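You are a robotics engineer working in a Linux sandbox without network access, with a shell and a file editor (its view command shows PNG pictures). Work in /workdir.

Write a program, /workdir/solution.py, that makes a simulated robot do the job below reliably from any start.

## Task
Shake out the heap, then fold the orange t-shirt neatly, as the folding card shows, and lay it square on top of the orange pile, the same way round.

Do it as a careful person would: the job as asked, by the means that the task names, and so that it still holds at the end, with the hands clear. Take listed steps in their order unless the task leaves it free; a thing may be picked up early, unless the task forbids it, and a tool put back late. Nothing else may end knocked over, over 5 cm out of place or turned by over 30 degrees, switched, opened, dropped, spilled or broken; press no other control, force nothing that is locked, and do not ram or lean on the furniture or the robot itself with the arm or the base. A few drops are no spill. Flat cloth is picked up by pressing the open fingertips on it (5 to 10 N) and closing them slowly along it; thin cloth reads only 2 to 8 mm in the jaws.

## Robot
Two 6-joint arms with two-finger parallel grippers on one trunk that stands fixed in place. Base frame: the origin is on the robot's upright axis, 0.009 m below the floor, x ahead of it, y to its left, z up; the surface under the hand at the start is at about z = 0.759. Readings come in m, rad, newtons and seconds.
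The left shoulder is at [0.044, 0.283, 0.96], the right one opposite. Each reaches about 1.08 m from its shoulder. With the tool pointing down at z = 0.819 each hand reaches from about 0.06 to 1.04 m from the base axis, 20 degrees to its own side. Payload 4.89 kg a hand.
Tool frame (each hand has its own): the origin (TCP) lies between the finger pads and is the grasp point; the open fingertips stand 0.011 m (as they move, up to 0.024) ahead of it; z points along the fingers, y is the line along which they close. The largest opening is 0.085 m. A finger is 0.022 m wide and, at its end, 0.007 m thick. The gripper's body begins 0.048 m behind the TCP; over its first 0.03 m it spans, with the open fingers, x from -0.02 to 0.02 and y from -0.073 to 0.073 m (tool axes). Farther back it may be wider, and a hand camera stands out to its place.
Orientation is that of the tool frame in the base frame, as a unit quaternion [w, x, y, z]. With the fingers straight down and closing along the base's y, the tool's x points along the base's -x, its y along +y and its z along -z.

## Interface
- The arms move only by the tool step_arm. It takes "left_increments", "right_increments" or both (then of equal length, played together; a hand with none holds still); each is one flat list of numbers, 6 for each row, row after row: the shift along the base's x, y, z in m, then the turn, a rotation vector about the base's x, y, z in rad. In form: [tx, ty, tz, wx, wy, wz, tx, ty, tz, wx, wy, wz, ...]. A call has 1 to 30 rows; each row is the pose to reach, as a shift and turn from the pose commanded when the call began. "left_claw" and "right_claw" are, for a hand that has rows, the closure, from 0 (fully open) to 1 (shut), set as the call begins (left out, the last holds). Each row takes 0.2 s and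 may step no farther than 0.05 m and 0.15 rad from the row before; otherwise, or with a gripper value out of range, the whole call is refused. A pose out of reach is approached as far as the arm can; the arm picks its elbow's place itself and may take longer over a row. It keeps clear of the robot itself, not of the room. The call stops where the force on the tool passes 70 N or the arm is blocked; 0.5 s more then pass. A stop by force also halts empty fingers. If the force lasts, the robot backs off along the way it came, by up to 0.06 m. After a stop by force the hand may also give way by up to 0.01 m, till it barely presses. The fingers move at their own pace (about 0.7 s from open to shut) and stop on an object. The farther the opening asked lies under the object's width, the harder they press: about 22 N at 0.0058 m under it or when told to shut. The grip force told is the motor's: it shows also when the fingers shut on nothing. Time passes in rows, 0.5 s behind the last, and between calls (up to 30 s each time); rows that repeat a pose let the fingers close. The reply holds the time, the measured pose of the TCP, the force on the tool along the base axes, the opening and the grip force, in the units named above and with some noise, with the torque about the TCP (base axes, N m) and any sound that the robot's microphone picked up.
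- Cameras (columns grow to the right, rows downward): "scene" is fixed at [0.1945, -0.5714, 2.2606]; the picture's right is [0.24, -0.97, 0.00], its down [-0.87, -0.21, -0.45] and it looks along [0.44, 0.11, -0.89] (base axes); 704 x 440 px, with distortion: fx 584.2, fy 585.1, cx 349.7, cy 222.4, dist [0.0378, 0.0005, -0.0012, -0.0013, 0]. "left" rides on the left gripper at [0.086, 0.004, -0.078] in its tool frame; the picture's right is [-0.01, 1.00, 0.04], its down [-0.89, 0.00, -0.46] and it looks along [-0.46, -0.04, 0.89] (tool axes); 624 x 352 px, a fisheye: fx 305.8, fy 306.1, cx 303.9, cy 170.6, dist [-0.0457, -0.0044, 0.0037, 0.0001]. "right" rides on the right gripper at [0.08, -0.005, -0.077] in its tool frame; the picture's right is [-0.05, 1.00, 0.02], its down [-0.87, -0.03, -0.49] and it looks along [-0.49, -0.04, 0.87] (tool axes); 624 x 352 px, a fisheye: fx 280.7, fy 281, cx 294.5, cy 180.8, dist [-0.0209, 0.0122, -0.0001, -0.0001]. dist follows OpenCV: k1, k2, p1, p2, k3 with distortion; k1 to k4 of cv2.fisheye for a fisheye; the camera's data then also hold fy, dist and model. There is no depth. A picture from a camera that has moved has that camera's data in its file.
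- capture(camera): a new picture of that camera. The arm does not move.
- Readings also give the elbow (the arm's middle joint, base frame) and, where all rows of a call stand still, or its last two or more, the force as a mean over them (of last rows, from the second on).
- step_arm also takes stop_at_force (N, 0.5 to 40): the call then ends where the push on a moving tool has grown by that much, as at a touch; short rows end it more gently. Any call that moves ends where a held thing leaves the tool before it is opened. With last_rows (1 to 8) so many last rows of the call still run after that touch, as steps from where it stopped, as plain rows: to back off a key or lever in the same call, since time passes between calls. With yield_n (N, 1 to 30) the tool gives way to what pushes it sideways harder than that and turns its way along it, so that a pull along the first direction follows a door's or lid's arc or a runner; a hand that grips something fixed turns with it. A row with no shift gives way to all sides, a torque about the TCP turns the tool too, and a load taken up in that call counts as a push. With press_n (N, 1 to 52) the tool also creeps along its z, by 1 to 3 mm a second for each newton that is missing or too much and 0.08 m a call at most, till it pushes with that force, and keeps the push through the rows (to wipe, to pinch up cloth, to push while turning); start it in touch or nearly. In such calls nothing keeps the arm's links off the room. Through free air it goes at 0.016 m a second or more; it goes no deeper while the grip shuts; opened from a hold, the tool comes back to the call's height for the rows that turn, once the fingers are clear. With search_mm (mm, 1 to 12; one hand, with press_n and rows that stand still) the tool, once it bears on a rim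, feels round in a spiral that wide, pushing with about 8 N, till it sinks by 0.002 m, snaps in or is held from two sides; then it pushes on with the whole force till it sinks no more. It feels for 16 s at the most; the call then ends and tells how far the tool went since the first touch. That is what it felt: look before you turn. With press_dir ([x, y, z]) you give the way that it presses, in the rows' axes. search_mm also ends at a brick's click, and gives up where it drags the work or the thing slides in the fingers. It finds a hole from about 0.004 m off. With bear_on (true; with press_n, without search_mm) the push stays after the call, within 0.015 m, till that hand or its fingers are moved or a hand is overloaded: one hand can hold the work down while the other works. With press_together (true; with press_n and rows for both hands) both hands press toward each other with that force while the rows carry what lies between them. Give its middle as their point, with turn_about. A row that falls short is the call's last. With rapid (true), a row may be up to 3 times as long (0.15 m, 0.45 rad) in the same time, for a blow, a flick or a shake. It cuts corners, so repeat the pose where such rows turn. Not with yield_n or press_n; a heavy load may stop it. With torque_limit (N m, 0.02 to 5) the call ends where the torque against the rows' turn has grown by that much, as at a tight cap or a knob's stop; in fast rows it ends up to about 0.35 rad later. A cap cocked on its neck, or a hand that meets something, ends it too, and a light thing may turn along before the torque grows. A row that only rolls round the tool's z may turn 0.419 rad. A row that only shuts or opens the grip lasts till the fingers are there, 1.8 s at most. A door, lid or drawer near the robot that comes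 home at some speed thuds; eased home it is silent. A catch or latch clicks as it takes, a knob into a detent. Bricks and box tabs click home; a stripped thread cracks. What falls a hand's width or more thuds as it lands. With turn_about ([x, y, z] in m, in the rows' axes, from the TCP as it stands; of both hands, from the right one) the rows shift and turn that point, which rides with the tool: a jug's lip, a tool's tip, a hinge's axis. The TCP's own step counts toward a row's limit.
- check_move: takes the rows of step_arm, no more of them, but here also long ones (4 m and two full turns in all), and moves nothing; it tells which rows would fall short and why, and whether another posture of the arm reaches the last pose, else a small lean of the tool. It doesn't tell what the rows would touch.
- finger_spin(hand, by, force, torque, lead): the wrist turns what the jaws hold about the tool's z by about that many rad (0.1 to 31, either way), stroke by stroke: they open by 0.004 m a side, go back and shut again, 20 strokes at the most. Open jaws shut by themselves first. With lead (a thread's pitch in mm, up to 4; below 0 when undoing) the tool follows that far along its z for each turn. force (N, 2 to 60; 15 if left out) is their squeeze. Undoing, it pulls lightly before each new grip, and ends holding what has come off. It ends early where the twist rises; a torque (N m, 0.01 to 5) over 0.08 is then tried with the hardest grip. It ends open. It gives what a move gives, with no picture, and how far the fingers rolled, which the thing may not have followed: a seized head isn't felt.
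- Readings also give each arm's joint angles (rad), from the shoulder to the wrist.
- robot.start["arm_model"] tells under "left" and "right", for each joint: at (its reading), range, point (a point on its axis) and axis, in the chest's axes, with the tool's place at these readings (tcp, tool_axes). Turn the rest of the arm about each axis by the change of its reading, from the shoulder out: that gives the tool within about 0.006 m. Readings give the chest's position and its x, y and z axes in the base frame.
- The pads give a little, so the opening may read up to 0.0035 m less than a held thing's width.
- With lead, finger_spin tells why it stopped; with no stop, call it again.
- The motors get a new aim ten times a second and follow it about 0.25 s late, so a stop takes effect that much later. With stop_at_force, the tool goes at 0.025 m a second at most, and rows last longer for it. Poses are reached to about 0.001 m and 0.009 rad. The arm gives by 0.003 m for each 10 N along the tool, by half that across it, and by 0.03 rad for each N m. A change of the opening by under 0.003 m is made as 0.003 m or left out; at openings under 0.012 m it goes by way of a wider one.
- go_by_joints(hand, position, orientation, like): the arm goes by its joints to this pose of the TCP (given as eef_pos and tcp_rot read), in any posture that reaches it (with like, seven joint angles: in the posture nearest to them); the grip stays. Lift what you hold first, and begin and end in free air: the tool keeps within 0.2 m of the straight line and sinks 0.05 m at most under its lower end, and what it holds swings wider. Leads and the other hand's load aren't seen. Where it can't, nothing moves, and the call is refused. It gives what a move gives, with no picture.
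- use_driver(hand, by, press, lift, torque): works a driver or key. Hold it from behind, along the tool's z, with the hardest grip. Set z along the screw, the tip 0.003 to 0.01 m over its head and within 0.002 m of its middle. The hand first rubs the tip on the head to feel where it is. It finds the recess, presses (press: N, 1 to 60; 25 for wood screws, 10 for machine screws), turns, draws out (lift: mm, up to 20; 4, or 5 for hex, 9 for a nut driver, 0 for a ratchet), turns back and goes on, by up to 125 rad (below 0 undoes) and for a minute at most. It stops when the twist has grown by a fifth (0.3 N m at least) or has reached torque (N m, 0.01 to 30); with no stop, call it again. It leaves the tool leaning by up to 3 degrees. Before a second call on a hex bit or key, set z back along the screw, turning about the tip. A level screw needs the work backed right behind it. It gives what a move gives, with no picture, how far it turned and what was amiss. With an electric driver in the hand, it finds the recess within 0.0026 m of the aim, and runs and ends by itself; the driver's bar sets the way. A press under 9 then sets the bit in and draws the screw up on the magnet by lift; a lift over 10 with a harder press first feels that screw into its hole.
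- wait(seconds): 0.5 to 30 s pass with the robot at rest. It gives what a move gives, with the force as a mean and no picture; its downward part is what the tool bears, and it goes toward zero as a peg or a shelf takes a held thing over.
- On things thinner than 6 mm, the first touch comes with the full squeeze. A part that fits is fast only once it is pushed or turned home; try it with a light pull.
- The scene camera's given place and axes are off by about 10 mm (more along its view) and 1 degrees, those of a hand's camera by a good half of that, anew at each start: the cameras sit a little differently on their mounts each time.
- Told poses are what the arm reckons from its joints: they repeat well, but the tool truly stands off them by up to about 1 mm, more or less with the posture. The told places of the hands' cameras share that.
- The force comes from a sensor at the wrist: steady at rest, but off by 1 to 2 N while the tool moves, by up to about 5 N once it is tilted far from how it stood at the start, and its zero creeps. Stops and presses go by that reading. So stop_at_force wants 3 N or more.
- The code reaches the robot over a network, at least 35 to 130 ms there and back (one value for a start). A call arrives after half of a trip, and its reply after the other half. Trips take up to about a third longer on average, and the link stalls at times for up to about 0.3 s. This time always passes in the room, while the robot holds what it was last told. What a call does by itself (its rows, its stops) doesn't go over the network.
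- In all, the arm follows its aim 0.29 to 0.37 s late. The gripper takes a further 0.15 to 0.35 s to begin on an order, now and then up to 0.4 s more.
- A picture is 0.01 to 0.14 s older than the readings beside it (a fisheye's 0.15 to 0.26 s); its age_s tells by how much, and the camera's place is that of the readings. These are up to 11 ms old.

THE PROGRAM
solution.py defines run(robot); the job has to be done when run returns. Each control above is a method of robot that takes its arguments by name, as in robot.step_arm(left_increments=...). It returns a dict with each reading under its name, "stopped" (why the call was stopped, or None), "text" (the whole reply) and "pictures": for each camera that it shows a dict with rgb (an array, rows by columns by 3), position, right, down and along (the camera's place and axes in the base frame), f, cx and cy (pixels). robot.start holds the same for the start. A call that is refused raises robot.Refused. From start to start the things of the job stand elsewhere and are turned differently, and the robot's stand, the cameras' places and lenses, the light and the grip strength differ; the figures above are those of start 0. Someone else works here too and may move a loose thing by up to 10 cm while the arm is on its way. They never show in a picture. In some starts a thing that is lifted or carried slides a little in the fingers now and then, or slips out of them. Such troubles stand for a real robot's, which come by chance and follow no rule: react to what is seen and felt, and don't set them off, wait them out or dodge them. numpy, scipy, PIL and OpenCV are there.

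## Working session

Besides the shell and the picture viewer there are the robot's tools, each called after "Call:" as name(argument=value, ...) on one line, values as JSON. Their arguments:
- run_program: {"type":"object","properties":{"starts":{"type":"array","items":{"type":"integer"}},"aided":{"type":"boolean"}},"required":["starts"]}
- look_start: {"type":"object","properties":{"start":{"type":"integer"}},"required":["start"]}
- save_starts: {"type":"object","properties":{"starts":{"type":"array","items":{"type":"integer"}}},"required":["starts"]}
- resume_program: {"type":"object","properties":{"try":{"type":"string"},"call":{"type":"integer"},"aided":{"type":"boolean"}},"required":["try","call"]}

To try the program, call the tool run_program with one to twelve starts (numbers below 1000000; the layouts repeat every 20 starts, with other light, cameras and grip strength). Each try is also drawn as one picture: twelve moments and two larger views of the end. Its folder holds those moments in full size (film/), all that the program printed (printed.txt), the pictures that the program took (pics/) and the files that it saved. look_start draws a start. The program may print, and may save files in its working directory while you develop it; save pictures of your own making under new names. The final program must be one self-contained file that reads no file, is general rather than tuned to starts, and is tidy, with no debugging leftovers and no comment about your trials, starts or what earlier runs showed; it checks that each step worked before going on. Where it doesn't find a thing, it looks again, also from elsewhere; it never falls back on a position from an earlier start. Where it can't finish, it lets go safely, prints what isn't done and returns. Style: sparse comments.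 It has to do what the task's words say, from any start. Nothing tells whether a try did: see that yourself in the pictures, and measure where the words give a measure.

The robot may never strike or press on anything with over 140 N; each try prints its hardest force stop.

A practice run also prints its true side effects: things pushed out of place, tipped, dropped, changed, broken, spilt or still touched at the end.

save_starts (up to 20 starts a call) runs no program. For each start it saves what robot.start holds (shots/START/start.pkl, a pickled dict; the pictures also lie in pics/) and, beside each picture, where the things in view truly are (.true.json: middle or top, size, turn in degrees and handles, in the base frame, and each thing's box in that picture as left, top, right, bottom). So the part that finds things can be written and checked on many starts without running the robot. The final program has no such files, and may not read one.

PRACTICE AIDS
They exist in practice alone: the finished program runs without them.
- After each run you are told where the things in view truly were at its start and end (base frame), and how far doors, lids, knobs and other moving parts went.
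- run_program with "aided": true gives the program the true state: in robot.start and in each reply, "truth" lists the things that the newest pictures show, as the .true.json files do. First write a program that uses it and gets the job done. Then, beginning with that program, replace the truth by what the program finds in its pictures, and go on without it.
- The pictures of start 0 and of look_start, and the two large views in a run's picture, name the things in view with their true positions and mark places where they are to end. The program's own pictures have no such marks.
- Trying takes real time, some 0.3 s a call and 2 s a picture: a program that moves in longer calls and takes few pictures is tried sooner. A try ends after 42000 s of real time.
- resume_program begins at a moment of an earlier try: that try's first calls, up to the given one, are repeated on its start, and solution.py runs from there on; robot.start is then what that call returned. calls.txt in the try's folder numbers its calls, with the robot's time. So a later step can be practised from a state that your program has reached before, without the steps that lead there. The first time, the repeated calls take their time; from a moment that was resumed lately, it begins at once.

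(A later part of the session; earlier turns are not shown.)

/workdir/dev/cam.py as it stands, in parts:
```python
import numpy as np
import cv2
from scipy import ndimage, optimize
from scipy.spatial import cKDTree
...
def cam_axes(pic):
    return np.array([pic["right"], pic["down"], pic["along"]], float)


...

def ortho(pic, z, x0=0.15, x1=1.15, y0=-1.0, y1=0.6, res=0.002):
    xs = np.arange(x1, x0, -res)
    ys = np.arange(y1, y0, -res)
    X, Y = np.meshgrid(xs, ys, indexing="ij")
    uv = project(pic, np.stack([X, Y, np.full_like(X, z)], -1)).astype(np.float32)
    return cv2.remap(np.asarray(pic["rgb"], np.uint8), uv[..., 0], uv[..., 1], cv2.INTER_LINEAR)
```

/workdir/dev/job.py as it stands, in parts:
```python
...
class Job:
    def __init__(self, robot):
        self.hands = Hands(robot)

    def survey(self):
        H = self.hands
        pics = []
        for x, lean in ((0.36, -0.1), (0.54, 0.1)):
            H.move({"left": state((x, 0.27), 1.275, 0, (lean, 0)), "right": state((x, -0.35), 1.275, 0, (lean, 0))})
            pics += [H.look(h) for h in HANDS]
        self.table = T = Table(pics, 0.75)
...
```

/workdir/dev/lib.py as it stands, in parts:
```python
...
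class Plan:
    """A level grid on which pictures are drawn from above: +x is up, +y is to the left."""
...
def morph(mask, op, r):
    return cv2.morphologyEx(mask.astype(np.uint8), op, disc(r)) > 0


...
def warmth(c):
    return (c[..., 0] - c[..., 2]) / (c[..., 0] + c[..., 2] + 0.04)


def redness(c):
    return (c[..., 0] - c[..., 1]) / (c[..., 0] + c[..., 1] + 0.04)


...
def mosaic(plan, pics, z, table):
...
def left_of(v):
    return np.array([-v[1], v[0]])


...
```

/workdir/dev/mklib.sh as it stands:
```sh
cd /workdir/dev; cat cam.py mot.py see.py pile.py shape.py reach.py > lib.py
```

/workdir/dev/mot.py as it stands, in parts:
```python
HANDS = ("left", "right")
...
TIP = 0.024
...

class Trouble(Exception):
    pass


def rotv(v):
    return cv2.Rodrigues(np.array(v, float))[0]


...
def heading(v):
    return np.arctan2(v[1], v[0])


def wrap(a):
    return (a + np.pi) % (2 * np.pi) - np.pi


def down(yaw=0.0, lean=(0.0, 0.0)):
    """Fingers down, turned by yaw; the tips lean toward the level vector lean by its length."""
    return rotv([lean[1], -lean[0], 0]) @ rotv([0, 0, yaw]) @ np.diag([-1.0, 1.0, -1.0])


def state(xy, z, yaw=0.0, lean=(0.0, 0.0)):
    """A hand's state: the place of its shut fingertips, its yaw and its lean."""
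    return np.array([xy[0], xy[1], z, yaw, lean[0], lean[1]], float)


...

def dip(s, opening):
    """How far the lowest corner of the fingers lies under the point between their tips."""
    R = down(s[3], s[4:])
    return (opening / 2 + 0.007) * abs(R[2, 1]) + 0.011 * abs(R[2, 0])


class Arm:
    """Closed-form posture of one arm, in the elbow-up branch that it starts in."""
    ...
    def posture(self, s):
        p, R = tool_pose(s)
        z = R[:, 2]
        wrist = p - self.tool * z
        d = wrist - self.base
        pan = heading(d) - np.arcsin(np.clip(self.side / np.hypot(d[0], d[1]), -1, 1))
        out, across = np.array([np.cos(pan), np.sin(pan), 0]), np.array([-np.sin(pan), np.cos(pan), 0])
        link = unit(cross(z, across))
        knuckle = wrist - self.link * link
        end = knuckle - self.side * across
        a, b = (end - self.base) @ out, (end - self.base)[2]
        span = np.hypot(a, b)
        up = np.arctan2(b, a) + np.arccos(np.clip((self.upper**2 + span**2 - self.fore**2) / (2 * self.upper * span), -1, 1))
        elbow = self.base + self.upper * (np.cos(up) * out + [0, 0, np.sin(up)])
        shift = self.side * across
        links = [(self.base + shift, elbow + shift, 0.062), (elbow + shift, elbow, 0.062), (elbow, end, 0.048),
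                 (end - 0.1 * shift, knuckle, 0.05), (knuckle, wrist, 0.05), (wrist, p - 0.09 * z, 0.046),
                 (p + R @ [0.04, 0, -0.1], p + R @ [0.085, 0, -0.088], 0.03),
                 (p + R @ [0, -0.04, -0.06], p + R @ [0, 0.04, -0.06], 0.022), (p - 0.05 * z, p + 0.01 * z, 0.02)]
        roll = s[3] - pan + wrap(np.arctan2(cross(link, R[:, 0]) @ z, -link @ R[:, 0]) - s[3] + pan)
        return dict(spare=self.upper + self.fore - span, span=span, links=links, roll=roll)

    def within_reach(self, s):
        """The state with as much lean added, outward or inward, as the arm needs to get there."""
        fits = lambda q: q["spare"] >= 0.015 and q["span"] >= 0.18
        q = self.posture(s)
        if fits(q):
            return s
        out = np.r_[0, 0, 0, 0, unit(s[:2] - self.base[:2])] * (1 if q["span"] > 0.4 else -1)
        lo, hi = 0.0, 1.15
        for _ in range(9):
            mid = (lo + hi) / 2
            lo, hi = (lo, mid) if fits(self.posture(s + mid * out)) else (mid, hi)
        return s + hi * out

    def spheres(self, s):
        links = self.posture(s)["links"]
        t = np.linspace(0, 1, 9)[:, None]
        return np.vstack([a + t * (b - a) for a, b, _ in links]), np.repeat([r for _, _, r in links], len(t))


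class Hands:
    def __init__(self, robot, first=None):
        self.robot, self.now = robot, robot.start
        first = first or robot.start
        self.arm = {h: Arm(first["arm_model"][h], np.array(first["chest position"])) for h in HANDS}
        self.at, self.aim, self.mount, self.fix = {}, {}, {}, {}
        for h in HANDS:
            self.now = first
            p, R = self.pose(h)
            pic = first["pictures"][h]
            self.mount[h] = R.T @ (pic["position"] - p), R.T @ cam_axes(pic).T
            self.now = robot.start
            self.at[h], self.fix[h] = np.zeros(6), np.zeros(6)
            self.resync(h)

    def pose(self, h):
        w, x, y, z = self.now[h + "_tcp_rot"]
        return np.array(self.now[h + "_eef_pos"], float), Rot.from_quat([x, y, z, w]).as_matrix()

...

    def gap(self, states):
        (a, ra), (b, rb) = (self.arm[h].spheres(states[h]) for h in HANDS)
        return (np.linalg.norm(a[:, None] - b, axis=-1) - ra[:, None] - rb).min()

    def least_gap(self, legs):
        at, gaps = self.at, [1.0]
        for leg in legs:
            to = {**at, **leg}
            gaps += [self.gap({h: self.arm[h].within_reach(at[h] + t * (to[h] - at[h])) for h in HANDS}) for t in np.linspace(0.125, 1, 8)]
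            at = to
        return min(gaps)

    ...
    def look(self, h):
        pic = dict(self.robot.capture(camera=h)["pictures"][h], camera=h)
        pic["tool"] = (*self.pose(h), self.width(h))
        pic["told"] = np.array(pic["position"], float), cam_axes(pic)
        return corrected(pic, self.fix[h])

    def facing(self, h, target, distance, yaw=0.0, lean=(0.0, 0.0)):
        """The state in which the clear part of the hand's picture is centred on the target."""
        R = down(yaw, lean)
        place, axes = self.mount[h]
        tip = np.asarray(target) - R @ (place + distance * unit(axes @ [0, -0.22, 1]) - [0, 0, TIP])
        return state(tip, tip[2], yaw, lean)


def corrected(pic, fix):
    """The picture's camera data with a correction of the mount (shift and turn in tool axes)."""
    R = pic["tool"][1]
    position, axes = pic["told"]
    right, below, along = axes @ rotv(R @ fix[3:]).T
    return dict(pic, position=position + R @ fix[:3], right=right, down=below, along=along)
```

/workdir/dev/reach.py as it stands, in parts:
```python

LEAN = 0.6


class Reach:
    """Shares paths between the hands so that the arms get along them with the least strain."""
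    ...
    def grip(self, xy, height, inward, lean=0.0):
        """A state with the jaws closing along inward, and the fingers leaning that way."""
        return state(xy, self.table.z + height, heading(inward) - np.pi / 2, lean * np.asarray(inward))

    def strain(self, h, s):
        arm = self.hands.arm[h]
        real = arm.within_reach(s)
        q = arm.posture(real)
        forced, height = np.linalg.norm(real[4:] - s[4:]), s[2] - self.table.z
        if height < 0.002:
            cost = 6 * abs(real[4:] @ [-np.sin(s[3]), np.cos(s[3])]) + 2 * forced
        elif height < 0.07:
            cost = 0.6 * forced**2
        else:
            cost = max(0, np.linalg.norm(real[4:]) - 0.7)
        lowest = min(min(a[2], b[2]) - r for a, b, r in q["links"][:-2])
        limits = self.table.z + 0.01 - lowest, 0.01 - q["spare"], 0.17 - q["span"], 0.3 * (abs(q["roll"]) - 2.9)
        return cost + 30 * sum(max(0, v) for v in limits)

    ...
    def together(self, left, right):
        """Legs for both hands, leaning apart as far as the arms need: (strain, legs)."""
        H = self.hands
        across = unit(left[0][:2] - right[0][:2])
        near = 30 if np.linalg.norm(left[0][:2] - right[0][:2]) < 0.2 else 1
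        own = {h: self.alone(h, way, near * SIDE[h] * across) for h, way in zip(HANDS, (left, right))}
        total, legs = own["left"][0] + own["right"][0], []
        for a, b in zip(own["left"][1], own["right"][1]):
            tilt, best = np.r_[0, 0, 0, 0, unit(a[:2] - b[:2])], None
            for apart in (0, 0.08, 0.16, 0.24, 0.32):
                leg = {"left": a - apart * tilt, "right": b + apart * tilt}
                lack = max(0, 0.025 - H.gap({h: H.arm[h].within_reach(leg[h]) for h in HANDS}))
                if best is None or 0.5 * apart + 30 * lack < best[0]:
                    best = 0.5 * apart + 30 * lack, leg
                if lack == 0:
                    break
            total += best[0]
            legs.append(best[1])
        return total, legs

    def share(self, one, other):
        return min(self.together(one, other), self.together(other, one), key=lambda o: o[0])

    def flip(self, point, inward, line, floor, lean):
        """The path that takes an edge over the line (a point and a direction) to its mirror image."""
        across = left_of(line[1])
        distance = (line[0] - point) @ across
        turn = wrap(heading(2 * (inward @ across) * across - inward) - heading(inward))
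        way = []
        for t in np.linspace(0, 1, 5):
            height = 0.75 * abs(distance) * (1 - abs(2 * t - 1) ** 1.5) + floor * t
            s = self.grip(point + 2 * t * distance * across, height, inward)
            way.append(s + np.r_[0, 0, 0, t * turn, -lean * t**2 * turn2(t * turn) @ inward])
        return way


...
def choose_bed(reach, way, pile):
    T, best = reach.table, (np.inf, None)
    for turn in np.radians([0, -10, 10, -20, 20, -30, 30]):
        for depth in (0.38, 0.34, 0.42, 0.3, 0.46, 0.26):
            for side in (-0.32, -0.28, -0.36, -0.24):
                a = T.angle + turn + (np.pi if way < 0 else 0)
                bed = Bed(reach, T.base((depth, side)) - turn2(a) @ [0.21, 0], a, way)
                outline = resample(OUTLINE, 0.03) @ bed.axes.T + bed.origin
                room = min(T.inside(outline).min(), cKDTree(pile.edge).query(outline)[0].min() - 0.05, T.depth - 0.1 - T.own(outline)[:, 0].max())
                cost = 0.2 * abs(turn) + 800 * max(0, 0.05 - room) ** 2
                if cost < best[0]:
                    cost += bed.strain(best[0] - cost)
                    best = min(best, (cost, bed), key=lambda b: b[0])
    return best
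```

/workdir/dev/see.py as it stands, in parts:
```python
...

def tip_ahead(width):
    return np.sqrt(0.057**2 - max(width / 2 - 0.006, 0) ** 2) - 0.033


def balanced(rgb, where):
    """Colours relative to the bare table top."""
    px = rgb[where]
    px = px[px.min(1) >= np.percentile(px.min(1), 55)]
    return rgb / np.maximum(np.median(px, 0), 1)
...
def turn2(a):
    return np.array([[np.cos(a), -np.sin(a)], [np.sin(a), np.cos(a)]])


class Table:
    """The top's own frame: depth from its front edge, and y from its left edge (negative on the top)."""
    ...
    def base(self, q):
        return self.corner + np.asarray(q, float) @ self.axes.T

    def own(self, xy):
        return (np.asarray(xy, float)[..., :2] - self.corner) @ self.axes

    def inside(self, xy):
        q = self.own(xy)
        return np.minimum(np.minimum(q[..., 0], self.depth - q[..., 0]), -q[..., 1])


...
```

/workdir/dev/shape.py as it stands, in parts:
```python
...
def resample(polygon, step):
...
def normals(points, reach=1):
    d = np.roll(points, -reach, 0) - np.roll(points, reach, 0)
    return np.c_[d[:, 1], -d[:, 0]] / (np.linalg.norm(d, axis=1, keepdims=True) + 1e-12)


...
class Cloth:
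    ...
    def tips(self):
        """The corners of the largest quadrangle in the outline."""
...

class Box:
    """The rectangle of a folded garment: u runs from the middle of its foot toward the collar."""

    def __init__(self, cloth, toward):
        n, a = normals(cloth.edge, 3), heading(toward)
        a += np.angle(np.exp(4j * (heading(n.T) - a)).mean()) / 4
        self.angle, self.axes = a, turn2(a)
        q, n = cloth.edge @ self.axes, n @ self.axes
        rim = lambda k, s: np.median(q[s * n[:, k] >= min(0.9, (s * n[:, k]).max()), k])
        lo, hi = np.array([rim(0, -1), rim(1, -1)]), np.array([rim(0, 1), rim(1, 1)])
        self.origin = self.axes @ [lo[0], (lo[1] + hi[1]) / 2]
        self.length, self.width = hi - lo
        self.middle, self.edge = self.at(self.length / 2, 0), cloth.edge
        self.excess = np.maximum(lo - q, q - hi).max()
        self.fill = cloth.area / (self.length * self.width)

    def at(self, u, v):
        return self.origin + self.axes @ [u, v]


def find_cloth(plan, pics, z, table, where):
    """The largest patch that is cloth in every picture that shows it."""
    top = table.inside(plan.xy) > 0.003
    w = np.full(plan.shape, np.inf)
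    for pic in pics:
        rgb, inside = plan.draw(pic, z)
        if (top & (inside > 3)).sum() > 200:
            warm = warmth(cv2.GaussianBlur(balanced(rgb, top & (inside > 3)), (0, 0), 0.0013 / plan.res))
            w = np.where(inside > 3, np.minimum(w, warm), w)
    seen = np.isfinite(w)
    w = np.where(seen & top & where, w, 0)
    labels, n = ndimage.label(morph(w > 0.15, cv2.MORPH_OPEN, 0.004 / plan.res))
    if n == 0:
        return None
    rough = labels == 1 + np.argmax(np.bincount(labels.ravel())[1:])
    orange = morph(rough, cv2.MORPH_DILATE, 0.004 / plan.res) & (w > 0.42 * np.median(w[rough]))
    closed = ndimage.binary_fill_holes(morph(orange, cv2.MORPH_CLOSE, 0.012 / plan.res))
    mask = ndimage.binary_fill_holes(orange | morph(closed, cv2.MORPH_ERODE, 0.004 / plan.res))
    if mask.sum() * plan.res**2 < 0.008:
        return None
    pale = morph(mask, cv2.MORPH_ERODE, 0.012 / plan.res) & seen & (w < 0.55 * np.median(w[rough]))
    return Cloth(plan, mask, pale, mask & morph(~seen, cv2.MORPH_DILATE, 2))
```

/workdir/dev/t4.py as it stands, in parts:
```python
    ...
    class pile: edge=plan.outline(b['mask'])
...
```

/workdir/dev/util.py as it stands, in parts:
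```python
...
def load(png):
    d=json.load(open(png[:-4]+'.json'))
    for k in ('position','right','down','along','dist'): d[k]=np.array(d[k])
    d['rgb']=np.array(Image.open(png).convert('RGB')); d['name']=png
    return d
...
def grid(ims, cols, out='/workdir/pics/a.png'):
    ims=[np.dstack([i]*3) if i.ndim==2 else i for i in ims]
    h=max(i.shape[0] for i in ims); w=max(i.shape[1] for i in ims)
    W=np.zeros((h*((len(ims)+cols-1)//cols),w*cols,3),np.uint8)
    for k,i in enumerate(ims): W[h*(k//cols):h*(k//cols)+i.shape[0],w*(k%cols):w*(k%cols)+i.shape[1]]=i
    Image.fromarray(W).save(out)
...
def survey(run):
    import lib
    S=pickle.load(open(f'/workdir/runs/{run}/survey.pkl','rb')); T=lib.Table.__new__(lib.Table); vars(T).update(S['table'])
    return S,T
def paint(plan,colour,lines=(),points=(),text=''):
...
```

```bash
cd /workdir/dev && cp job.py job_old.py && python3 - <<'EOF'
import re
s=open('mot.py').read()
s=s.replace('''class Trouble(Exception):
    pass
''','''class Trouble(Exception):
    pass


class Missed(Trouble):
    """A step did not begin, so it can be tried again after a new look."""
''')
s=s.replace('''        return dict(spare=self.upper + self.fore - span, span=span, links=links, roll=roll)''',
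'''        room = min(span - 0.18, a - 0.065, np.hypot(*wrist[:2]) - 0.28)
        return dict(spare=self.upper + self.fore - span, room=room, links=links, roll=roll)''')
s=s.replace('''q["spare"] >= 0.015 and q["span"] >= 0.18''','''q["spare"] >= 0.015 and q["room"] >= 0''').replace('''(1 if q["span"] > 0.4 else -1)''','''np.sign(q["room"])''')
s=s.replace('''    def __init__(self, robot, first=None):
        self.robot, self.now = robot, robot.start
        first = first or robot.start
        self.arm = {h: Arm(first["arm_model"][h], np.array(first["chest position"])) for h in HANDS}
        self.at, self.aim, self.mount, self.fix = {}, {}, {}, {}
        for h in HANDS:
            self.now = first
            p, R = self.pose(h)
            pic = first["pictures"][h]
            self.mount[h] = R.T @ (pic["position"] - p), R.T @ cam_axes(pic).T
            self.now = robot.start
''','''    def __init__(self, robot):
        self.robot, self.now = robot, robot.start
        self.arm = {h: Arm(self.now["arm_model"][h], np.array(self.now["chest position"])) for h in HANDS}
        self.at, self.aim, self.mount, self.fix = {}, {}, {}, {}
        for h in HANDS:
            p, R = self.pose(h)
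            pic = self.now["pictures"][h]
            self.mount[h] = R.T @ (pic["position"] - p), R.T @ cam_axes(pic).T
''')
s=s.replace('''    def gap(self, states):
        (a, ra), (b, rb) = (self.arm[h].spheres(states[h]) for h in HANDS)''','''    def gap(self, states):
        (a, ra), (b, rb) = (self.arm[h].spheres(self.arm[h].within_reach(states[h])) for h in HANDS)''')
s=s.replace('''self.gap({h: self.arm[h].within_reach(at[h] + t * (to[h] - at[h])) for h in HANDS})''','''self.gap({h: at[h] + t * (to[h] - at[h]) for h in HANDS})''')
s=s.replace('''def wrap(a):''','''def toward(a):
    return np.array([np.cos(a), np.sin(a)])


def wrap(a):''')
s=s.replace('''        return state(tip, tip[2], yaw, lean)
''','''        return state(tip, tip[2], yaw, lean)

    def camera_at(self, h, place, yaw):
        """The state in which the hand's camera looks straight down from the place."""
        lean = -0.27 * toward(yaw)
        tip = place - down(yaw, lean) @ (self.mount[h][0] - [0, 0, TIP])
        return state(tip, tip[2], yaw, lean)
''')
s=s.replace('''def dip(s, opening):
    """How far the lowest corner of the fingers lies under the point between their tips."""
    R = down(s[3], s[4:])
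    return (opening / 2 + 0.007) * abs(R[2, 1]) + 0.011 * abs(R[2, 0])''','''def tip_ahead(width):
    return np.sqrt(0.057**2 - max(width / 2 - 0.006, 0) ** 2) - 0.033


def dip(s, opening):
    """How far the lowest corner of the open fingers lies under the state's place."""
    R = down(s[3], s[4:])
    return (opening / 2 + 0.007) * abs(R[2, 1]) + 0.011 * abs(R[2, 0]) + (TIP - tip_ahead(opening)) * R[2, 2]''')
open('mot.py','w').write(s)
s=open('see.py').read()
s=s.replace('''def tip_ahead(width):
    return np.sqrt(0.057**2 - max(width / 2 - 0.006, 0) ** 2) - 0.033


''','')
open('see.py','w').write(s)
s=open('cam.py').read()
open('cam.py','w').write(s[:s.index('\n\ndef ortho')])
s=open('shape.py').read()
a=s.index('class Box:'); b=s.index('def find_cloth')
s=s[:a]+'''class Rect:
    """The place of a folded garment: u runs from the middle of its foot toward the collar, v to the left."""

    def __init__(self, middle, angle, length, width):
        self.middle, self.angle, self.axes = middle, angle, turn2(angle)
        self.length, self.width, self.size = length, width, np.array([length, width])
        self.corners = middle + np.array([[-1, -1], [1, -1], [1, 1], [-1, 1]]) * self.size / 2 @ self.axes.T
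        self.edge = resample(self.corners, 0.01)

    def at(self, u, v):
        return self.middle + self.axes @ [u - self.length / 2, v]

    def placed(self, middle, angle):
        return Rect(middle, angle, self.length, self.width)

    def beyond(self, points):
        return (np.abs((points - self.middle) @ self.axes) - self.size / 2).max(-1)


class Box(Rect):
    """The rectangle that fits a cloth, with its collar end roughly in the given direction."""

    def __init__(self, cloth, angle):
        n = normals(cloth.edge, 3)
        angle += np.angle(np.exp(4j * (heading(n.T) - angle)).mean()) / 4
        q, n = cloth.edge @ turn2(angle), n @ turn2(angle)
        lo, hi = (np.array([np.median(q[s * n[:, k] >= min(0.9, (s * n[:, k]).max()), k]) for k in (0, 1)]) for s in (-1, 1))
        super().__init__(turn2(angle) @ (lo + hi) / 2, angle, *(hi - lo))
        self.cloth, self.excess = cloth, self.beyond(cloth.edge).max()
        self.fill = cloth.area / (self.length * self.width)


'''+s[b:]
open('shape.py','w').write(s)
s=open('reach.py').read()
s=s.replace('''0.17 - q["span"]''','''-0.01 - q["room"]''').replace('''H.gap({h: H.arm[h].within_reach(leg[h]) for h in HANDS})''','H.gap(leg)')
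s=s.replace('''    def flip(self''','''    def forced(self, legs):
        """The most lean that the arms have to add to get along the legs."""
        return max(np.linalg.norm(self.hands.arm[h].within_reach(s) - s) for leg in legs for h, s in leg.items())

    def pick_up(self, packet, floor, side, clear):
        """The path that takes one end of a packet's fold and raises it until the packet hangs."""
        up, hang = packet.axes[:, 0], packet.length - BITE
        first = packet.at(BITE - 0.003, side * (packet.width / 2 - 0.028))
        return [self.grip(first, floor, up, 0.2), self.grip(first + 0.6 * hang * up, floor + 0.75 * hang, up),
                self.grip(first + 0.85 * hang * up, clear + hang + 0.04, up)]

    def lay_down(self, packet, floor, side, clear):
        """The path that lays a hanging packet, collar first, and draws the hand out."""
        hang = packet.length - BITE
        return [self.grip(packet.at(BITE + u, side * (packet.width / 2 - 0.028)), height, packet.axes[:, 0], lean) for u, height, lean in
                ((hang + 0.035, clear + hang + 0.04, 0), (hang + 0.02, floor + hang, 0), (0.055, floor + 0.06, LEAN / 2), (0, floor + 0.012, LEAN))]

    def turn_over(self, packet, floor, goal, top):
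        """Legs that lift a packet by its fold and lay it at the goal, the other face up: (strain, legs)."""
        turn, ways = wrap(goal.angle + np.pi - packet.angle), []
        for side in (1, -1):
            up = self.pick_up(packet, floor, side, max(floor, top))
            ways.append(up + [np.r_[s[:3], up[0][3] + turn, s[4:]] for s in self.lay_down(goal, top, -side, max(floor, top))])
        strain, legs = self.share(*ways)
        return strain + 4 * max(0, self.forced(legs) - 0.2), legs

    def flip(self''').replace('LEAN = 0.6\n','LEAN = 0.6\nBITE = 0.018\n')
s=s.replace("cKDTree(pile.edge).query(outline)[0].min() - 0.05","pile.beyond(outline).min() - 0.05")
s+='''

def choose_station(reach, pile, top):
    """Where both hands can lay a packet on the pile: as near to its place as they allow."""
    T, places = reach.table, [(0, pile)]
    for side in (np.pi / 2, np.pi, -np.pi / 2):
        for skew in (0, -0.2, 0.2, -0.4, 0.4):
            way = toward(pile.angle + side + skew)
            if way @ T.axes[:, 1] > 0.5:
                places += [(0.6 + d * (1.5 + abs(skew)), pile.placed(pile.middle + d * way, pile.angle)) for d in np.arange(0.05, 0.51, 0.05)]
    best = np.inf, pile
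    for cost, place in sorted(places, key=lambda p: p[0]):
        if cost < best[0] and (place is pile or min(T.inside(place.corners).min(), T.depth - 0.18 - T.own(place.corners)[:, 0].max()) > 0.02):
            strain, legs = reach.together(*(reach.lay_down(place, top, side, top) for side in (1, -1)))
            best = min(best, (cost + strain + 4 * max(0, reach.forced(legs) - 0.2), place), key=lambda b: b[0])
    return best[1]


def choose_berth(reach, packet, pile, station, top):
    """Where and how the packet should lie, out of the pile's way, to be turned over onto it."""
    T, places = reach.table, []
    lane = np.vstack([pile.edge + t * (station.middle - pile.middle) for t in np.linspace(0, 1, 9)])
    for depth in np.arange(0.17, T.depth - 0.25, 0.06):
        for side in np.arange(-0.16, -0.6, -0.06):
            middle = T.base((depth, side))
            cost = np.linalg.norm(middle - packet.middle) + 100 * max(0, 0.19 - np.linalg.norm(lane - middle, axis=1).min())
            for angle in np.radians(np.arange(60, 241, 20)):
                turns = 0.4 * abs(wrap(angle - packet.angle)) + 0.2 * abs(wrap(station.angle + np.pi - angle))
                places.append((cost + turns, middle, angle))
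    best = np.inf, packet
    for cost, middle, angle in sorted(places, key=lambda p: p[0]):
        if cost < best[0]:
            place = packet.placed(middle, angle)
            strain, legs = reach.together(*(reach.pick_up(place, 0, side, top)[::2] for side in (-1, 1)))
            best = min(best, (cost + strain + 4 * max(0, reach.forced(legs) - 0.1), place), key=lambda b: b[0])
    return best[1]
'''
open('reach.py','w').write(s)
EOF
sh mklib.sh; cat > t6.py <<'EOF'
from util import *; from lib import *
import time
np.set_printoptions(precision=2,suppress=True,linewidth=200)
class Rb: start=pickle.load(open('/workdir/shots/1/start.pkl','rb'))
H=Hands(Rb); L=pickle.load(open('layouts.pkl','rb')); PP=pickle.load(open('piles.pkl','rb'))
for k,(m,u) in PP.items():
    tab=L[k]['tab'] or (np.array([0.23,m[1]+0.75]),0)
    T=Table.__new__(Table); T.angle=np.radians(tab[1]); T.axes=turn2(T.angle); T.corner=tab[0]; T.z=0.755; T.depth=0.8
    R=Reach(H,T); pile=Rect(m,heading(u),0.208,0.176); t0=time.time()
    c,bed=choose_bed(R,1,pile); t1=time.time()
    packet=Rect(bed.at(0.33,0),heading(bed.axes[:,0]),0.213,0.172)
    st=choose_station(R,pile,0.038); t2=time.time(); be=choose_berth(R,packet,pile,st,0.038); t3=time.time()
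    strain,legs=R.turn_over(be,0,packet.placed(st.middle,st.angle),0.038); H.at=legs[0]
    print(k,'bed %.1f'%c,packet.middle,'%.0f'%np.degrees(packet.angle),'pile',m,'%.0f'%np.degrees(pile.angle),'move',st.middle-m,'berth',be.middle,'%.0f'%np.degrees(be.angle),'strain %.2f forced %.2f gap %.3f'%(strain,R.forced(legs),H.least_gap(legs)),'t %.1f %.1f %.1f'%(t1-t0,t2-t1,t3-t2))
EOF
python3 t6.py
```

```text
0 bed 0.5 [ 0.75 -0.11] 4 pile [ 0.65 -0.57] -51 move [-0.19  0.35] berth [ 0.72 -0.05] 140 strain 1.97 forced 0.22 gap 0.024 t 1.0 0.6 0.9
1 bed 0.3 [ 0.71 -0.09] -21 pile [ 0.44 -0.51] 3 move [0.1  0.28] berth [0.69 0.08] 220 strain 2.05 forced 0.17 gap 0.017 t 2.0 0.6 0.5
2 bed 0.6 [ 0.71 -0.19] 0 pile [ 0.54 -0.65] -37 move [0.12 0.49] berth [ 0.38 -0.07] 80 strain 3.89 forced 0.47 gap 0.005 t 1.9 0.6 0.1
4 bed 0.3 [ 0.7  -0.05] -12 pile [ 0.38 -0.44] -4 move [0.14 0.27] berth [0.67 0.11] 220 strain 1.97 forced 0.18 gap 0.032 t 2.1 0.7 0.8
6 bed 0.5 [ 0.7  -0.13] 0 pile [ 0.44 -0.63] 11 move [0.09 0.39] berth [ 0.77 -0.01] 200 strain 2.01 forced 0.20 gap 0.027 t 2.7 0.6 0.2
7 bed 0.9 [ 0.72 -0.24] -2 pile [ 0.59 -0.69] 31 move [-0.07  0.5 ] berth [ 0.79 -0.12] 200 strain 1.91 forced 0.17 gap 0.029 t 1.9 0.7 0.1
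8 bed 0.3 [0.7 0.1] 21 pile [ 0.41 -0.39] 23 move [0.  0.2] berth [0.74 0.04] 140 strain 3.94 forced 0.43 gap 0.008 t 2.2 0.4 1.8
9 bed 0.3 [ 0.69 -0.03] -10 pile [ 0.48 -0.48] 20 move [0.02 0.3 ] berth [ 0.76 -0.01] 200 strain 2.12 forced 0.20 gap 0.025 t 1.6 0.5 0.8
10 bed 0.6 [ 0.69 -0.18] 0 pile [ 0.51 -0.65] -19 move [0.06 0.45] berth [ 0.76 -0.06] 220 strain 2.14 forced 0.20 gap 0.017 t 2.9 0.8 0.5
11 bed 0.5 [ 0.73 -0.14] 0 pile [ 0.53 -0.61] -3 move [0.02 0.35] berth [ 0.76 -0.02] 160 strain 1.82 forced 0.19 gap 0.021 t 2.4 0.6 0.1
12 bed 0.3 [0.67 0.03] -7 pile [ 0.46 -0.35] -27 move [0.03 0.1 ] berth [0.74 0.01] 140 strain 2.06 forced 0.17 gap 0.021 t 2.2 0.2 2.2
13 bed 0.3 [ 0.72 -0.11] -20 pile [ 0.55 -0.54] -21 move [-0.01  0.3 ] berth [ 0.76 -0.01] 200 strain 2.17 forced 0.24 gap 0.023 t 1.8 0.6 0.6
14 bed 1.4 [ 0.68 -0.33] -4 pile [ 0.5  -0.83] 38 move [-0.09  0.34] berth [ 0.68 -0.29] 240 strain 14.59 forced 0.24 gap -0.104 t 3.5 0.4 1.5
15 bed 0.2 [0.73 0.08] 16 pile [ 0.6  -0.38] 18 move [-0.02  0.04] berth [0.76 0.02] 160 strain 2.16 forced 0.22 gap 0.022 t 2.4 0.1 2.6
16 bed 0.2 [0.73 0.06] 15 pile [ 0.57 -0.37] 27 move [0. 0.] berth [0.7  0.06] 220 strain 2.99 forced 0.24 gap 0.000 t 1.7 0.2 2.9
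18 bed 1.4 [ 0.71 -0.28] -9 pile [ 0.61 -0.76] -49 move [-0.16  0.47] berth [ 0.82 -0.18] 220 strain 2.42 forced 0.31 gap 0.011 t 2.6 0.6 1.1
```

```bash
cd /workdir/dev && python3 - <<'EOF'
s=open('reach.py').read()
s=s.replace('''        forced, height = np.linalg.norm(real[4:] - s[4:]), s[2] - self.table.z
        if height < 0.002:
            cost = 6 * abs(real[4:] @ [-np.sin(s[3]), np.cos(s[3])]) + 2 * forced''','''        forced, height = np.linalg.norm(real - s), s[2] - self.table.z
        if height < 0.002:
            cost = 6 * abs((real - s)[4:] @ left_of(toward(s[3]))) + 2 * forced''')
a=s.index('    def forced('); b=s.index('    def pick_up')
s=s[:a]+'''    def wrench(self, legs):
        """Strain on an edge held in both hands: how far the fingers tilt along it, and how near the arms come."""
        H = self.hands
        tilts = [H.arm[h].within_reach(s)[4:] @ toward(s[3]) for leg in legs for h, s in leg.items()]
        return 4 * max(0, np.abs(tilts).max() - 0.2) + 60 * max(0, 0.02 - H.least_gap(legs[1:], legs[0], 4))

'''+s[b:]
s=s.replace("strain + 4 * max(0, self.forced(legs) - 0.2), legs","strain + self.wrench(legs), legs")
s=s.replace("""            best = min(best, (cost + strain + 4 * max(0, reach.forced(legs) - 0.2), place), key=lambda b: b[0])""",
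"""            upright = sum(max(0, 0.45 - reach.hands.arm[h].within_reach(s)[4:] @ pile.axes[:, 0]) for h, s in legs[-1].items())
            best = min(best, (cost + strain + reach.wrench(legs) + 3 * upright, place), key=lambda b: b[0])""")
s=s.replace("""            strain, legs = reach.together(*(reach.pick_up(place, 0, side, top)[::2] for side in (-1, 1)))
            best = min(best, (cost + strain + 4 * max(0, reach.forced(legs) - 0.1), place), key=lambda b: b[0])""",
"""            if cost + reach.together(*(reach.pick_up(place, 0, side, top)[::2] for side in (-1, 1)))[0] < best[0]:
                best = min(best, (cost + reach.turn_over(place, 0, station, top)[0] - least, place), key=lambda b: b[0])""")
s=s.replace("""    best = np.inf, packet
""","""    strain, legs = reach.together(*(reach.lay_down(station, top, side, top) for side in (1, -1)))
    least, best = strain + reach.wrench(legs), (np.inf, packet)
""")
open('reach.py','w').write(s)
s=open('mot.py').read()
s=s.replace('''    def least_gap(self, legs):
        at, gaps = self.at, [1.0]''','''    def least_gap(self, legs, start=None, samples=8):
        at, gaps = start or self.at, [1.0]''').replace("np.linspace(0.125, 1, 8)]","np.arange(1, samples + 1) / samples]")
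open('mot.py','w').write(s)
s=open('t6.py').read().replace("R.forced(legs)","R.wrench(legs)")
open('t6.py','w').write(s)
EOF
sh mklib.sh; python3 t6.py
```

```text
0 bed 0.5 [ 0.75 -0.11] 4 pile [ 0.65 -0.57] -51 move [-0.16  0.19] berth [ 0.6  -0.06] 120 strain 0.22 forced 0.00 gap 0.025 t 1.1 0.9 2.8
1 bed 0.3 [ 0.71 -0.09] -21 pile [ 0.44 -0.51] 3 move [0.1  0.28] berth [0.63 0.08] 220 strain 0.29 forced 0.01 gap 0.017 t 2.1 1.1 0.6
2 bed 0.6 [ 0.71 -0.19] 0 pile [ 0.54 -0.65] -37 move [0.08 0.34] berth [ 0.44 -0.07] 120 strain 0.30 forced 0.00 gap 0.029 t 2.0 1.2 0.9
4 bed 0.3 [ 0.7  -0.05] -12 pile [ 0.38 -0.44] -4 move [0.14 0.27] berth [0.55 0.11] 240 strain 0.28 forced 0.00 gap 0.022 t 2.3 1.2 1.3
6 bed 0.5 [ 0.7  -0.13] 0 pile [ 0.44 -0.63] 11 move [0.1  0.44] berth [ 0.77 -0.01] 180 strain 1.38 forced 0.00 gap 0.023 t 3.0 1.0 0.7
7 bed 0.9 [ 0.72 -0.24] -2 pile [ 0.59 -0.69] 31 move [-0.07  0.5 ] berth [ 0.79 -0.12] 240 strain 1.33 forced 0.00 gap 0.029 t 2.0 1.2 0.2
8 bed 0.3 [0.7 0.1] 21 pile [ 0.41 -0.39] 23 move [0.  0.2] berth [0.68 0.1 ] 140 strain 1.68 forced 0.73 gap 0.008 t 2.2 0.6 4.1
9 bed 0.3 [ 0.69 -0.03] -10 pile [ 0.48 -0.48] 20 move [0.02 0.35] berth [0.76 0.11] 120 strain 0.72 forced 0.10 gap 0.018 t 1.6 0.7 0.9
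10 bed 0.6 [ 0.69 -0.18] 0 pile [ 0.51 -0.65] -19 move [0.04 0.35] berth [ 0.7  -0.06] 200 strain 0.20 forced 0.00 gap 0.026 t 3.0 1.3 1.3
11 bed 0.5 [ 0.73 -0.14] 0 pile [ 0.53 -0.61] -3 move [0.02 0.35] berth [ 0.76 -0.02] 180 strain 0.82 forced 0.00 gap 0.021 t 2.4 1.0 0.9
12 bed 0.3 [0.67 0.03] -7 pile [ 0.46 -0.35] -27 move [0.04 0.09] berth [0.68 0.01] 140 strain 0.20 forced 0.00 gap 0.023 t 2.3 0.4 3.5
13 bed 0.3 [ 0.72 -0.11] -20 pile [ 0.55 -0.54] -21 move [0.04 0.25] berth [ 0.7  -0.01] 200 strain 0.26 forced 0.06 gap 0.025 t 1.8 1.0 2.1
14 bed 1.4 [ 0.68 -0.33] -4 pile [ 0.5  -0.83] 38 move [-0.05  0.19] berth [ 0.69 -0.35] 240 strain 18.16 forced 7.31 gap -0.039 t 3.5 0.7 4.5
15 bed 0.2 [0.73 0.08] 16 pile [ 0.6  -0.38] 18 move [0. 0.] berth [0.7  0.07] 140 strain 1.09 forced 0.77 gap 0.015 t 2.4 0.1 7.2
16 bed 0.2 [0.73 0.06] 15 pile [ 0.57 -0.37] 27 move [-0.03  0.1 ] berth [0.7  0.06] 140 strain 0.57 forced 0.16 gap 0.020 t 1.7 0.4 4.4
18 bed 1.4 [ 0.71 -0.28] -9 pile [ 0.61 -0.76] -49 move [-0.13  0.38] berth [ 0.7  -0.18] 220 strain 0.24 forced 0.00 gap 0.022 t 2.5 1.2 2.1
```

```bash
cd /workdir/dev && python3 - <<'EOF'
s=open('reach.py').read()
a=s.index('    for side in (np.pi / 2, np.pi, -np.pi / 2):'); b=s.index('    best = np.inf, pile')
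s=s[:a]+'''    for side, skew, turn, d in product((np.pi / 2, np.pi, -np.pi / 2), (0, -0.2, 0.2, -0.4, 0.4), (0, -0.3, 0.3, -0.6, 0.6), np.arange(0.06, 0.5, 0.06)):
        way, aside = toward(pile.angle + turn / 2 + side + skew), push_point(skew, turn, d)
        if way @ T.axes[:, 1] > 0.5 and abs(aside) < 0.045:
            places.append((0.5 + 1.5 * d + 0.4 * abs(turn) + 150 * aside**2, pile.placed(pile.middle + d * way, pile.angle + turn)))
'''+s[b:]
s=s.replace('''def choose_station(''','''def push_point(skew, turn, distance):
    """How far left of its side's middle a pile is pushed to go at this skew and turn on the way."""
    return -0.075**2 * turn / distance - 0.095 * np.tan(skew)


def choose_station(''')
open('reach.py','w').write(s)
s=open('cam.py').read().replace('import numpy as np\nimport cv2\n','from itertools import product\n\nimport cv2\nimport numpy as np\n')
open('cam.py','w').write(s)
s=open('t6.py').read().replace("st.middle-m,","st.middle-m,'%.1f'%(st.angle-pile.angle),")
open('t6.py','w').write(s)
EOF
sh mklib.sh; python3 t6.py | cut -d' ' -f1,6-
```

```text
0 -0.11] 4 pile [ 0.65 -0.57] -51 move [-0.15  0.19] 0.0 berth [ 0.6  -0.06] 120 strain 0.27 forced 0.00 gap 0.025 t 1.0 1.8 2.9
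1 -0.09] -21 pile [ 0.44 -0.51] 3 move [0.06 0.23] -0.6 berth [0.69 0.02] 200 strain 0.20 forced 0.00 gap 0.019 t 2.1 2.7 3.2
2 -0.19] 0 pile [ 0.54 -0.65] -37 move [-0.12  0.27] -0.6 berth [ 0.62 -0.07] 100 strain 0.32 forced 0.00 gap 0.027 t 2.0 3.8 2.1
4  -0.05] -12 pile [ 0.38 -0.44] -4 move [0.07 0.17] -0.6 berth [ 0.67 -0.01] 140 strain 0.20 forced 0.00 gap 0.022 t 2.3 2.5 2.5
6  -0.13] 0 pile [ 0.44 -0.63] 11 move [0.11 0.34] -0.6 berth [ 0.47 -0.01] 120 strain 0.20 forced 0.00 gap 0.024 t 3.1 3.0 0.9
7 -0.24] -2 pile [ 0.59 -0.69] 31 move [-0.01  0.42] -0.6 berth [ 0.79 -0.12] 220 strain 1.35 forced 0.00 gap 0.024 t 2.1 3.8 0.7
8 21 pile [ 0.41 -0.39] 23 move [0.07 0.47] -0.3 berth [0.73 0.22] 140 strain 0.38 forced 0.00 gap 0.029 t 2.2 2.0 0.5
9 -0.03] -10 pile [ 0.48 -0.48] 20 move [0.02 0.36] 0.0 berth [0.76 0.11] 120 strain 0.72 forced 0.10 gap 0.018 t 1.7 2.7 1.0
10 -0.18] 0 pile [ 0.51 -0.65] -19 move [0.05 0.36] 0.0 berth [ 0.76 -0.06] 200 strain 0.77 forced 0.00 gap 0.027 t 3.0 2.9 0.7
11 -0.14] 0 pile [ 0.53 -0.61] -3 move [0.02 0.36] 0.0 berth [ 0.76 -0.02] 180 strain 0.82 forced 0.00 gap 0.021 t 2.5 2.4 0.9
12 -7 pile [ 0.46 -0.35] -27 move [0.05 0.11] 0.0 berth [0.68 0.01] 140 strain 0.20 forced 0.00 gap 0.021 t 2.3 0.4 3.0
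13 -0.11] -20 pile [ 0.55 -0.54] -21 move [0.11 0.28] 0.0 berth [0.64 0.05] 200 strain 0.27 forced 0.07 gap 0.025 t 1.9 2.0 2.1
14 -0.33] -4 pile [ 0.5  -0.83] 38 move [-0.08  0.47] -0.6 berth [ 0.74 -0.28] 240 strain 5.35 forced 3.17 gap -0.023 t 3.5 2.0 1.4
15 16 pile [ 0.6  -0.38] 18 move [0. 0.] 0.0 berth [0.7  0.07] 140 strain 1.09 forced 0.77 gap 0.015 t 2.3 0.1 7.3
16 15 pile [ 0.57 -0.37] 27 move [-0.03  0.05] -0.3 berth [0.7  0.06] 140 strain 0.46 forced 0.20 gap 0.017 t 1.7 0.5 5.2
18 -0.28] -9 pile [ 0.61 -0.76] -49 move [-0.15  0.39] -0.3 berth [ 0.7  -0.18] 200 strain 0.67 forced 0.47 gap 0.011 t 2.5 4.1 2.2
```

```bash
cd /workdir/dev && python3 - <<'EOF'
s=open('reach.py').read()
s=s.replace("(0, -0.3, 0.3, -0.6, 0.6), np.arange(0.06, 0.5, 0.06))","np.arange(-4, 3) * 0.3, np.arange(0.06, 0.5, 0.06))")
s=s.replace("""        if cost < best[0] and (place is pile or min(T.inside(place.corners).min(), T.depth - 0.18 - T.own(place.corners)[:, 0].max()) > 0.02):""",
"""        if cost >= best[0]:
            break
        swept = np.vstack([place.corners, place.on_arc(pile, 0.5).corners])
        if place is pile or min(T.inside(swept).min(), T.depth - 0.18 - T.own(swept)[:, 0].max()) > 0.02:""")
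open('reach.py','w').write(s)
s=open('shape.py').read()
s=s.replace('''    def beyond(self''','''    def on_arc(self, goal, t):
        """The place at the share t of an evenly curved way to the goal."""
        turn = wrap(goal.angle - self.angle)
        chord = t * np.sinc(t * turn / (2 * np.pi)) / np.sinc(turn / (2 * np.pi))
        return self.placed(self.middle + chord * turn2((t - 1) * turn / 2) @ (goal.middle - self.middle), self.angle + t * turn)

    def beyond(self''')
open('shape.py','w').write(s)
EOF
sh mklib.sh; python3 t6.py | sed 's/bed.*pile//'
```

```text
0  [ 0.65 -0.57] -51 move [-0.15  0.19] 0.0 berth [ 0.6  -0.06] 120 strain 0.27 forced 0.00 gap 0.025 t 1.0 1.7 2.9
1  [ 0.44 -0.51] 3 move [0.06 0.23] -0.6 berth [0.69 0.02] 200 strain 0.20 forced 0.00 gap 0.019 t 2.0 2.7 3.3
2  [ 0.54 -0.65] -37 move [-0.12  0.27] -0.6 berth [ 0.62 -0.07] 100 strain 0.32 forced 0.00 gap 0.027 t 1.9 4.9 2.1
4  [ 0.38 -0.44] -4 move [0.07 0.17] -0.6 berth [ 0.67 -0.01] 140 strain 0.20 forced 0.00 gap 0.022 t 2.3 2.6 2.3
6  [ 0.44 -0.63] 11 move [0.11 0.34] -0.6 berth [ 0.47 -0.01] 120 strain 0.20 forced 0.00 gap 0.024 t 3.0 3.8 0.9
7  [ 0.59 -0.69] 31 move [-0.01  0.42] -0.6 berth [ 0.79 -0.12] 220 strain 1.35 forced 0.00 gap 0.024 t 2.1 4.7 0.6
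8  [ 0.41 -0.39] 23 move [0.07 0.47] -0.3 berth [0.73 0.22] 140 strain 0.38 forced 0.00 gap 0.029 t 2.3 2.8 0.5
9  [ 0.48 -0.48] 20 move [0.02 0.36] 0.0 berth [0.76 0.11] 120 strain 0.72 forced 0.10 gap 0.018 t 1.7 3.2 0.9
10  [ 0.51 -0.65] -19 move [0.05 0.36] 0.0 berth [ 0.76 -0.06] 200 strain 0.77 forced 0.00 gap 0.027 t 3.0 3.0 0.7
11  [ 0.53 -0.61] -3 move [0.02 0.36] 0.0 berth [ 0.76 -0.02] 180 strain 0.82 forced 0.00 gap 0.021 t 2.5 2.4 0.9
12  [ 0.46 -0.35] -27 move [0.05 0.11] 0.0 berth [0.68 0.01] 140 strain 0.20 forced 0.00 gap 0.021 t 2.2 0.4 2.8
13  [ 0.55 -0.54] -21 move [0.11 0.28] 0.0 berth [0.64 0.05] 200 strain 0.27 forced 0.07 gap 0.025 t 1.9 2.1 2.0
14  [ 0.5  -0.83] 38 move [-0.01  0.48] -0.9 berth [ 0.74 -0.22] 240 strain 0.50 forced 0.04 gap 0.022 t 3.5 3.2 0.6
15  [ 0.6  -0.38] 18 move [0. 0.] 0.0 berth [0.7  0.07] 140 strain 1.09 forced 0.77 gap 0.015 t 2.3 0.1 7.1
16  [ 0.57 -0.37] 27 move [-0.03  0.05] -0.3 berth [0.7  0.06] 140 strain 0.46 forced 0.20 gap 0.017 t 1.7 0.5 5.0
18  [ 0.61 -0.76] -49 move [-0.15  0.39] -0.3 berth [ 0.7  -0.18] 200 strain 0.67 forced 0.47 gap 0.011 t 2.4 5.1 2.3
```

```bash
cd /workdir/dev && python3 - <<'EOF'
from util import *; from lib import *
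np.set_printoptions(precision=2,suppress=True,linewidth=200)
ims=[]
for run in sorted(os.path.basename(d) for d in glob.glob('../runs/00[689]*') if os.path.exists(d+'/survey.pkl')):
    try: S,T=survey(run)
    except Exception as e: continue
    c=S['pile'][:2]+[0,-0.12]; plan=Plan(c-0.3,c+0.3,0.003)
    col,seen=mosaic(plan,[S['calib'][4]],T.z+0.02,T); col=cv2.GaussianBlur(col,(0,0),1)
    w,r=warmth(col),redness(col); lab,n=ndimage.label(morph((w>0.12)&seen&(T.inside(plan.xy)>0),cv2.MORPH_OPEN,3))
    print(run,[(int((lab==k).sum()*0.09),np.percentile(w[lab==k],(10,50,95)),round(float(np.median(r[lab==k]/w[lab==k])),2)) for k in range(1,n+1) if (lab==k).sum()>500])
    ims.append(paint(plan,col,text=run))
grid(ims,7)
EOF
```

```text
006_start0 [(686, array([0.19, 0.24, 0.29]), 0.4), (388, array([0.21, 0.5 , 0.52]), 0.41)]
006_start1 [(661, array([0.23, 0.29, 0.37]), 0.34), (384, array([0.2 , 0.49, 0.5 ]), 0.45)]
006_start12 [(641, array([0.17, 0.23, 0.28]), 0.45), (377, array([0.19, 0.43, 0.44]), 0.44)]
006_start14 [(646, array([0.22, 0.28, 0.38]), 0.33), (394, array([0.22, 0.52, 0.55]), 0.43)]
006_start15 [(720, array([0.23, 0.3 , 0.36]), 0.4), (407, array([0.24, 0.61, 0.63]), 0.33)]
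006_start7 [(697, array([0.18, 0.24, 0.29]), 0.41), (377, array([0.19, 0.44, 0.45]), 0.46)]
009_start20 [(705, array([0.2 , 0.27, 0.32]), 0.31), (384, array([0.2 , 0.46, 0.48]), 0.45)]
009_start21 [(692, array([0.22, 0.27, 0.37]), 0.34), (396, array([0.21, 0.52, 0.54]), 0.39)]
009_start23 [(736, array([0.22, 0.28, 0.33]), 0.38), (402, array([0.21, 0.49, 0.5 ]), 0.4)]
009_start27 [(698, array([0.17, 0.23, 0.28]), 0.48), (364, array([0.19, 0.43, 0.44]), 0.46)]
009_start32 [(664, array([0.19, 0.24, 0.28]), 0.46), (380, array([0.2 , 0.44, 0.45]), 0.51)]
009_start34 [(693, array([0.22, 0.28, 0.34]), 0.4), (387, array([0.2 , 0.49, 0.51]), 0.45)]
```

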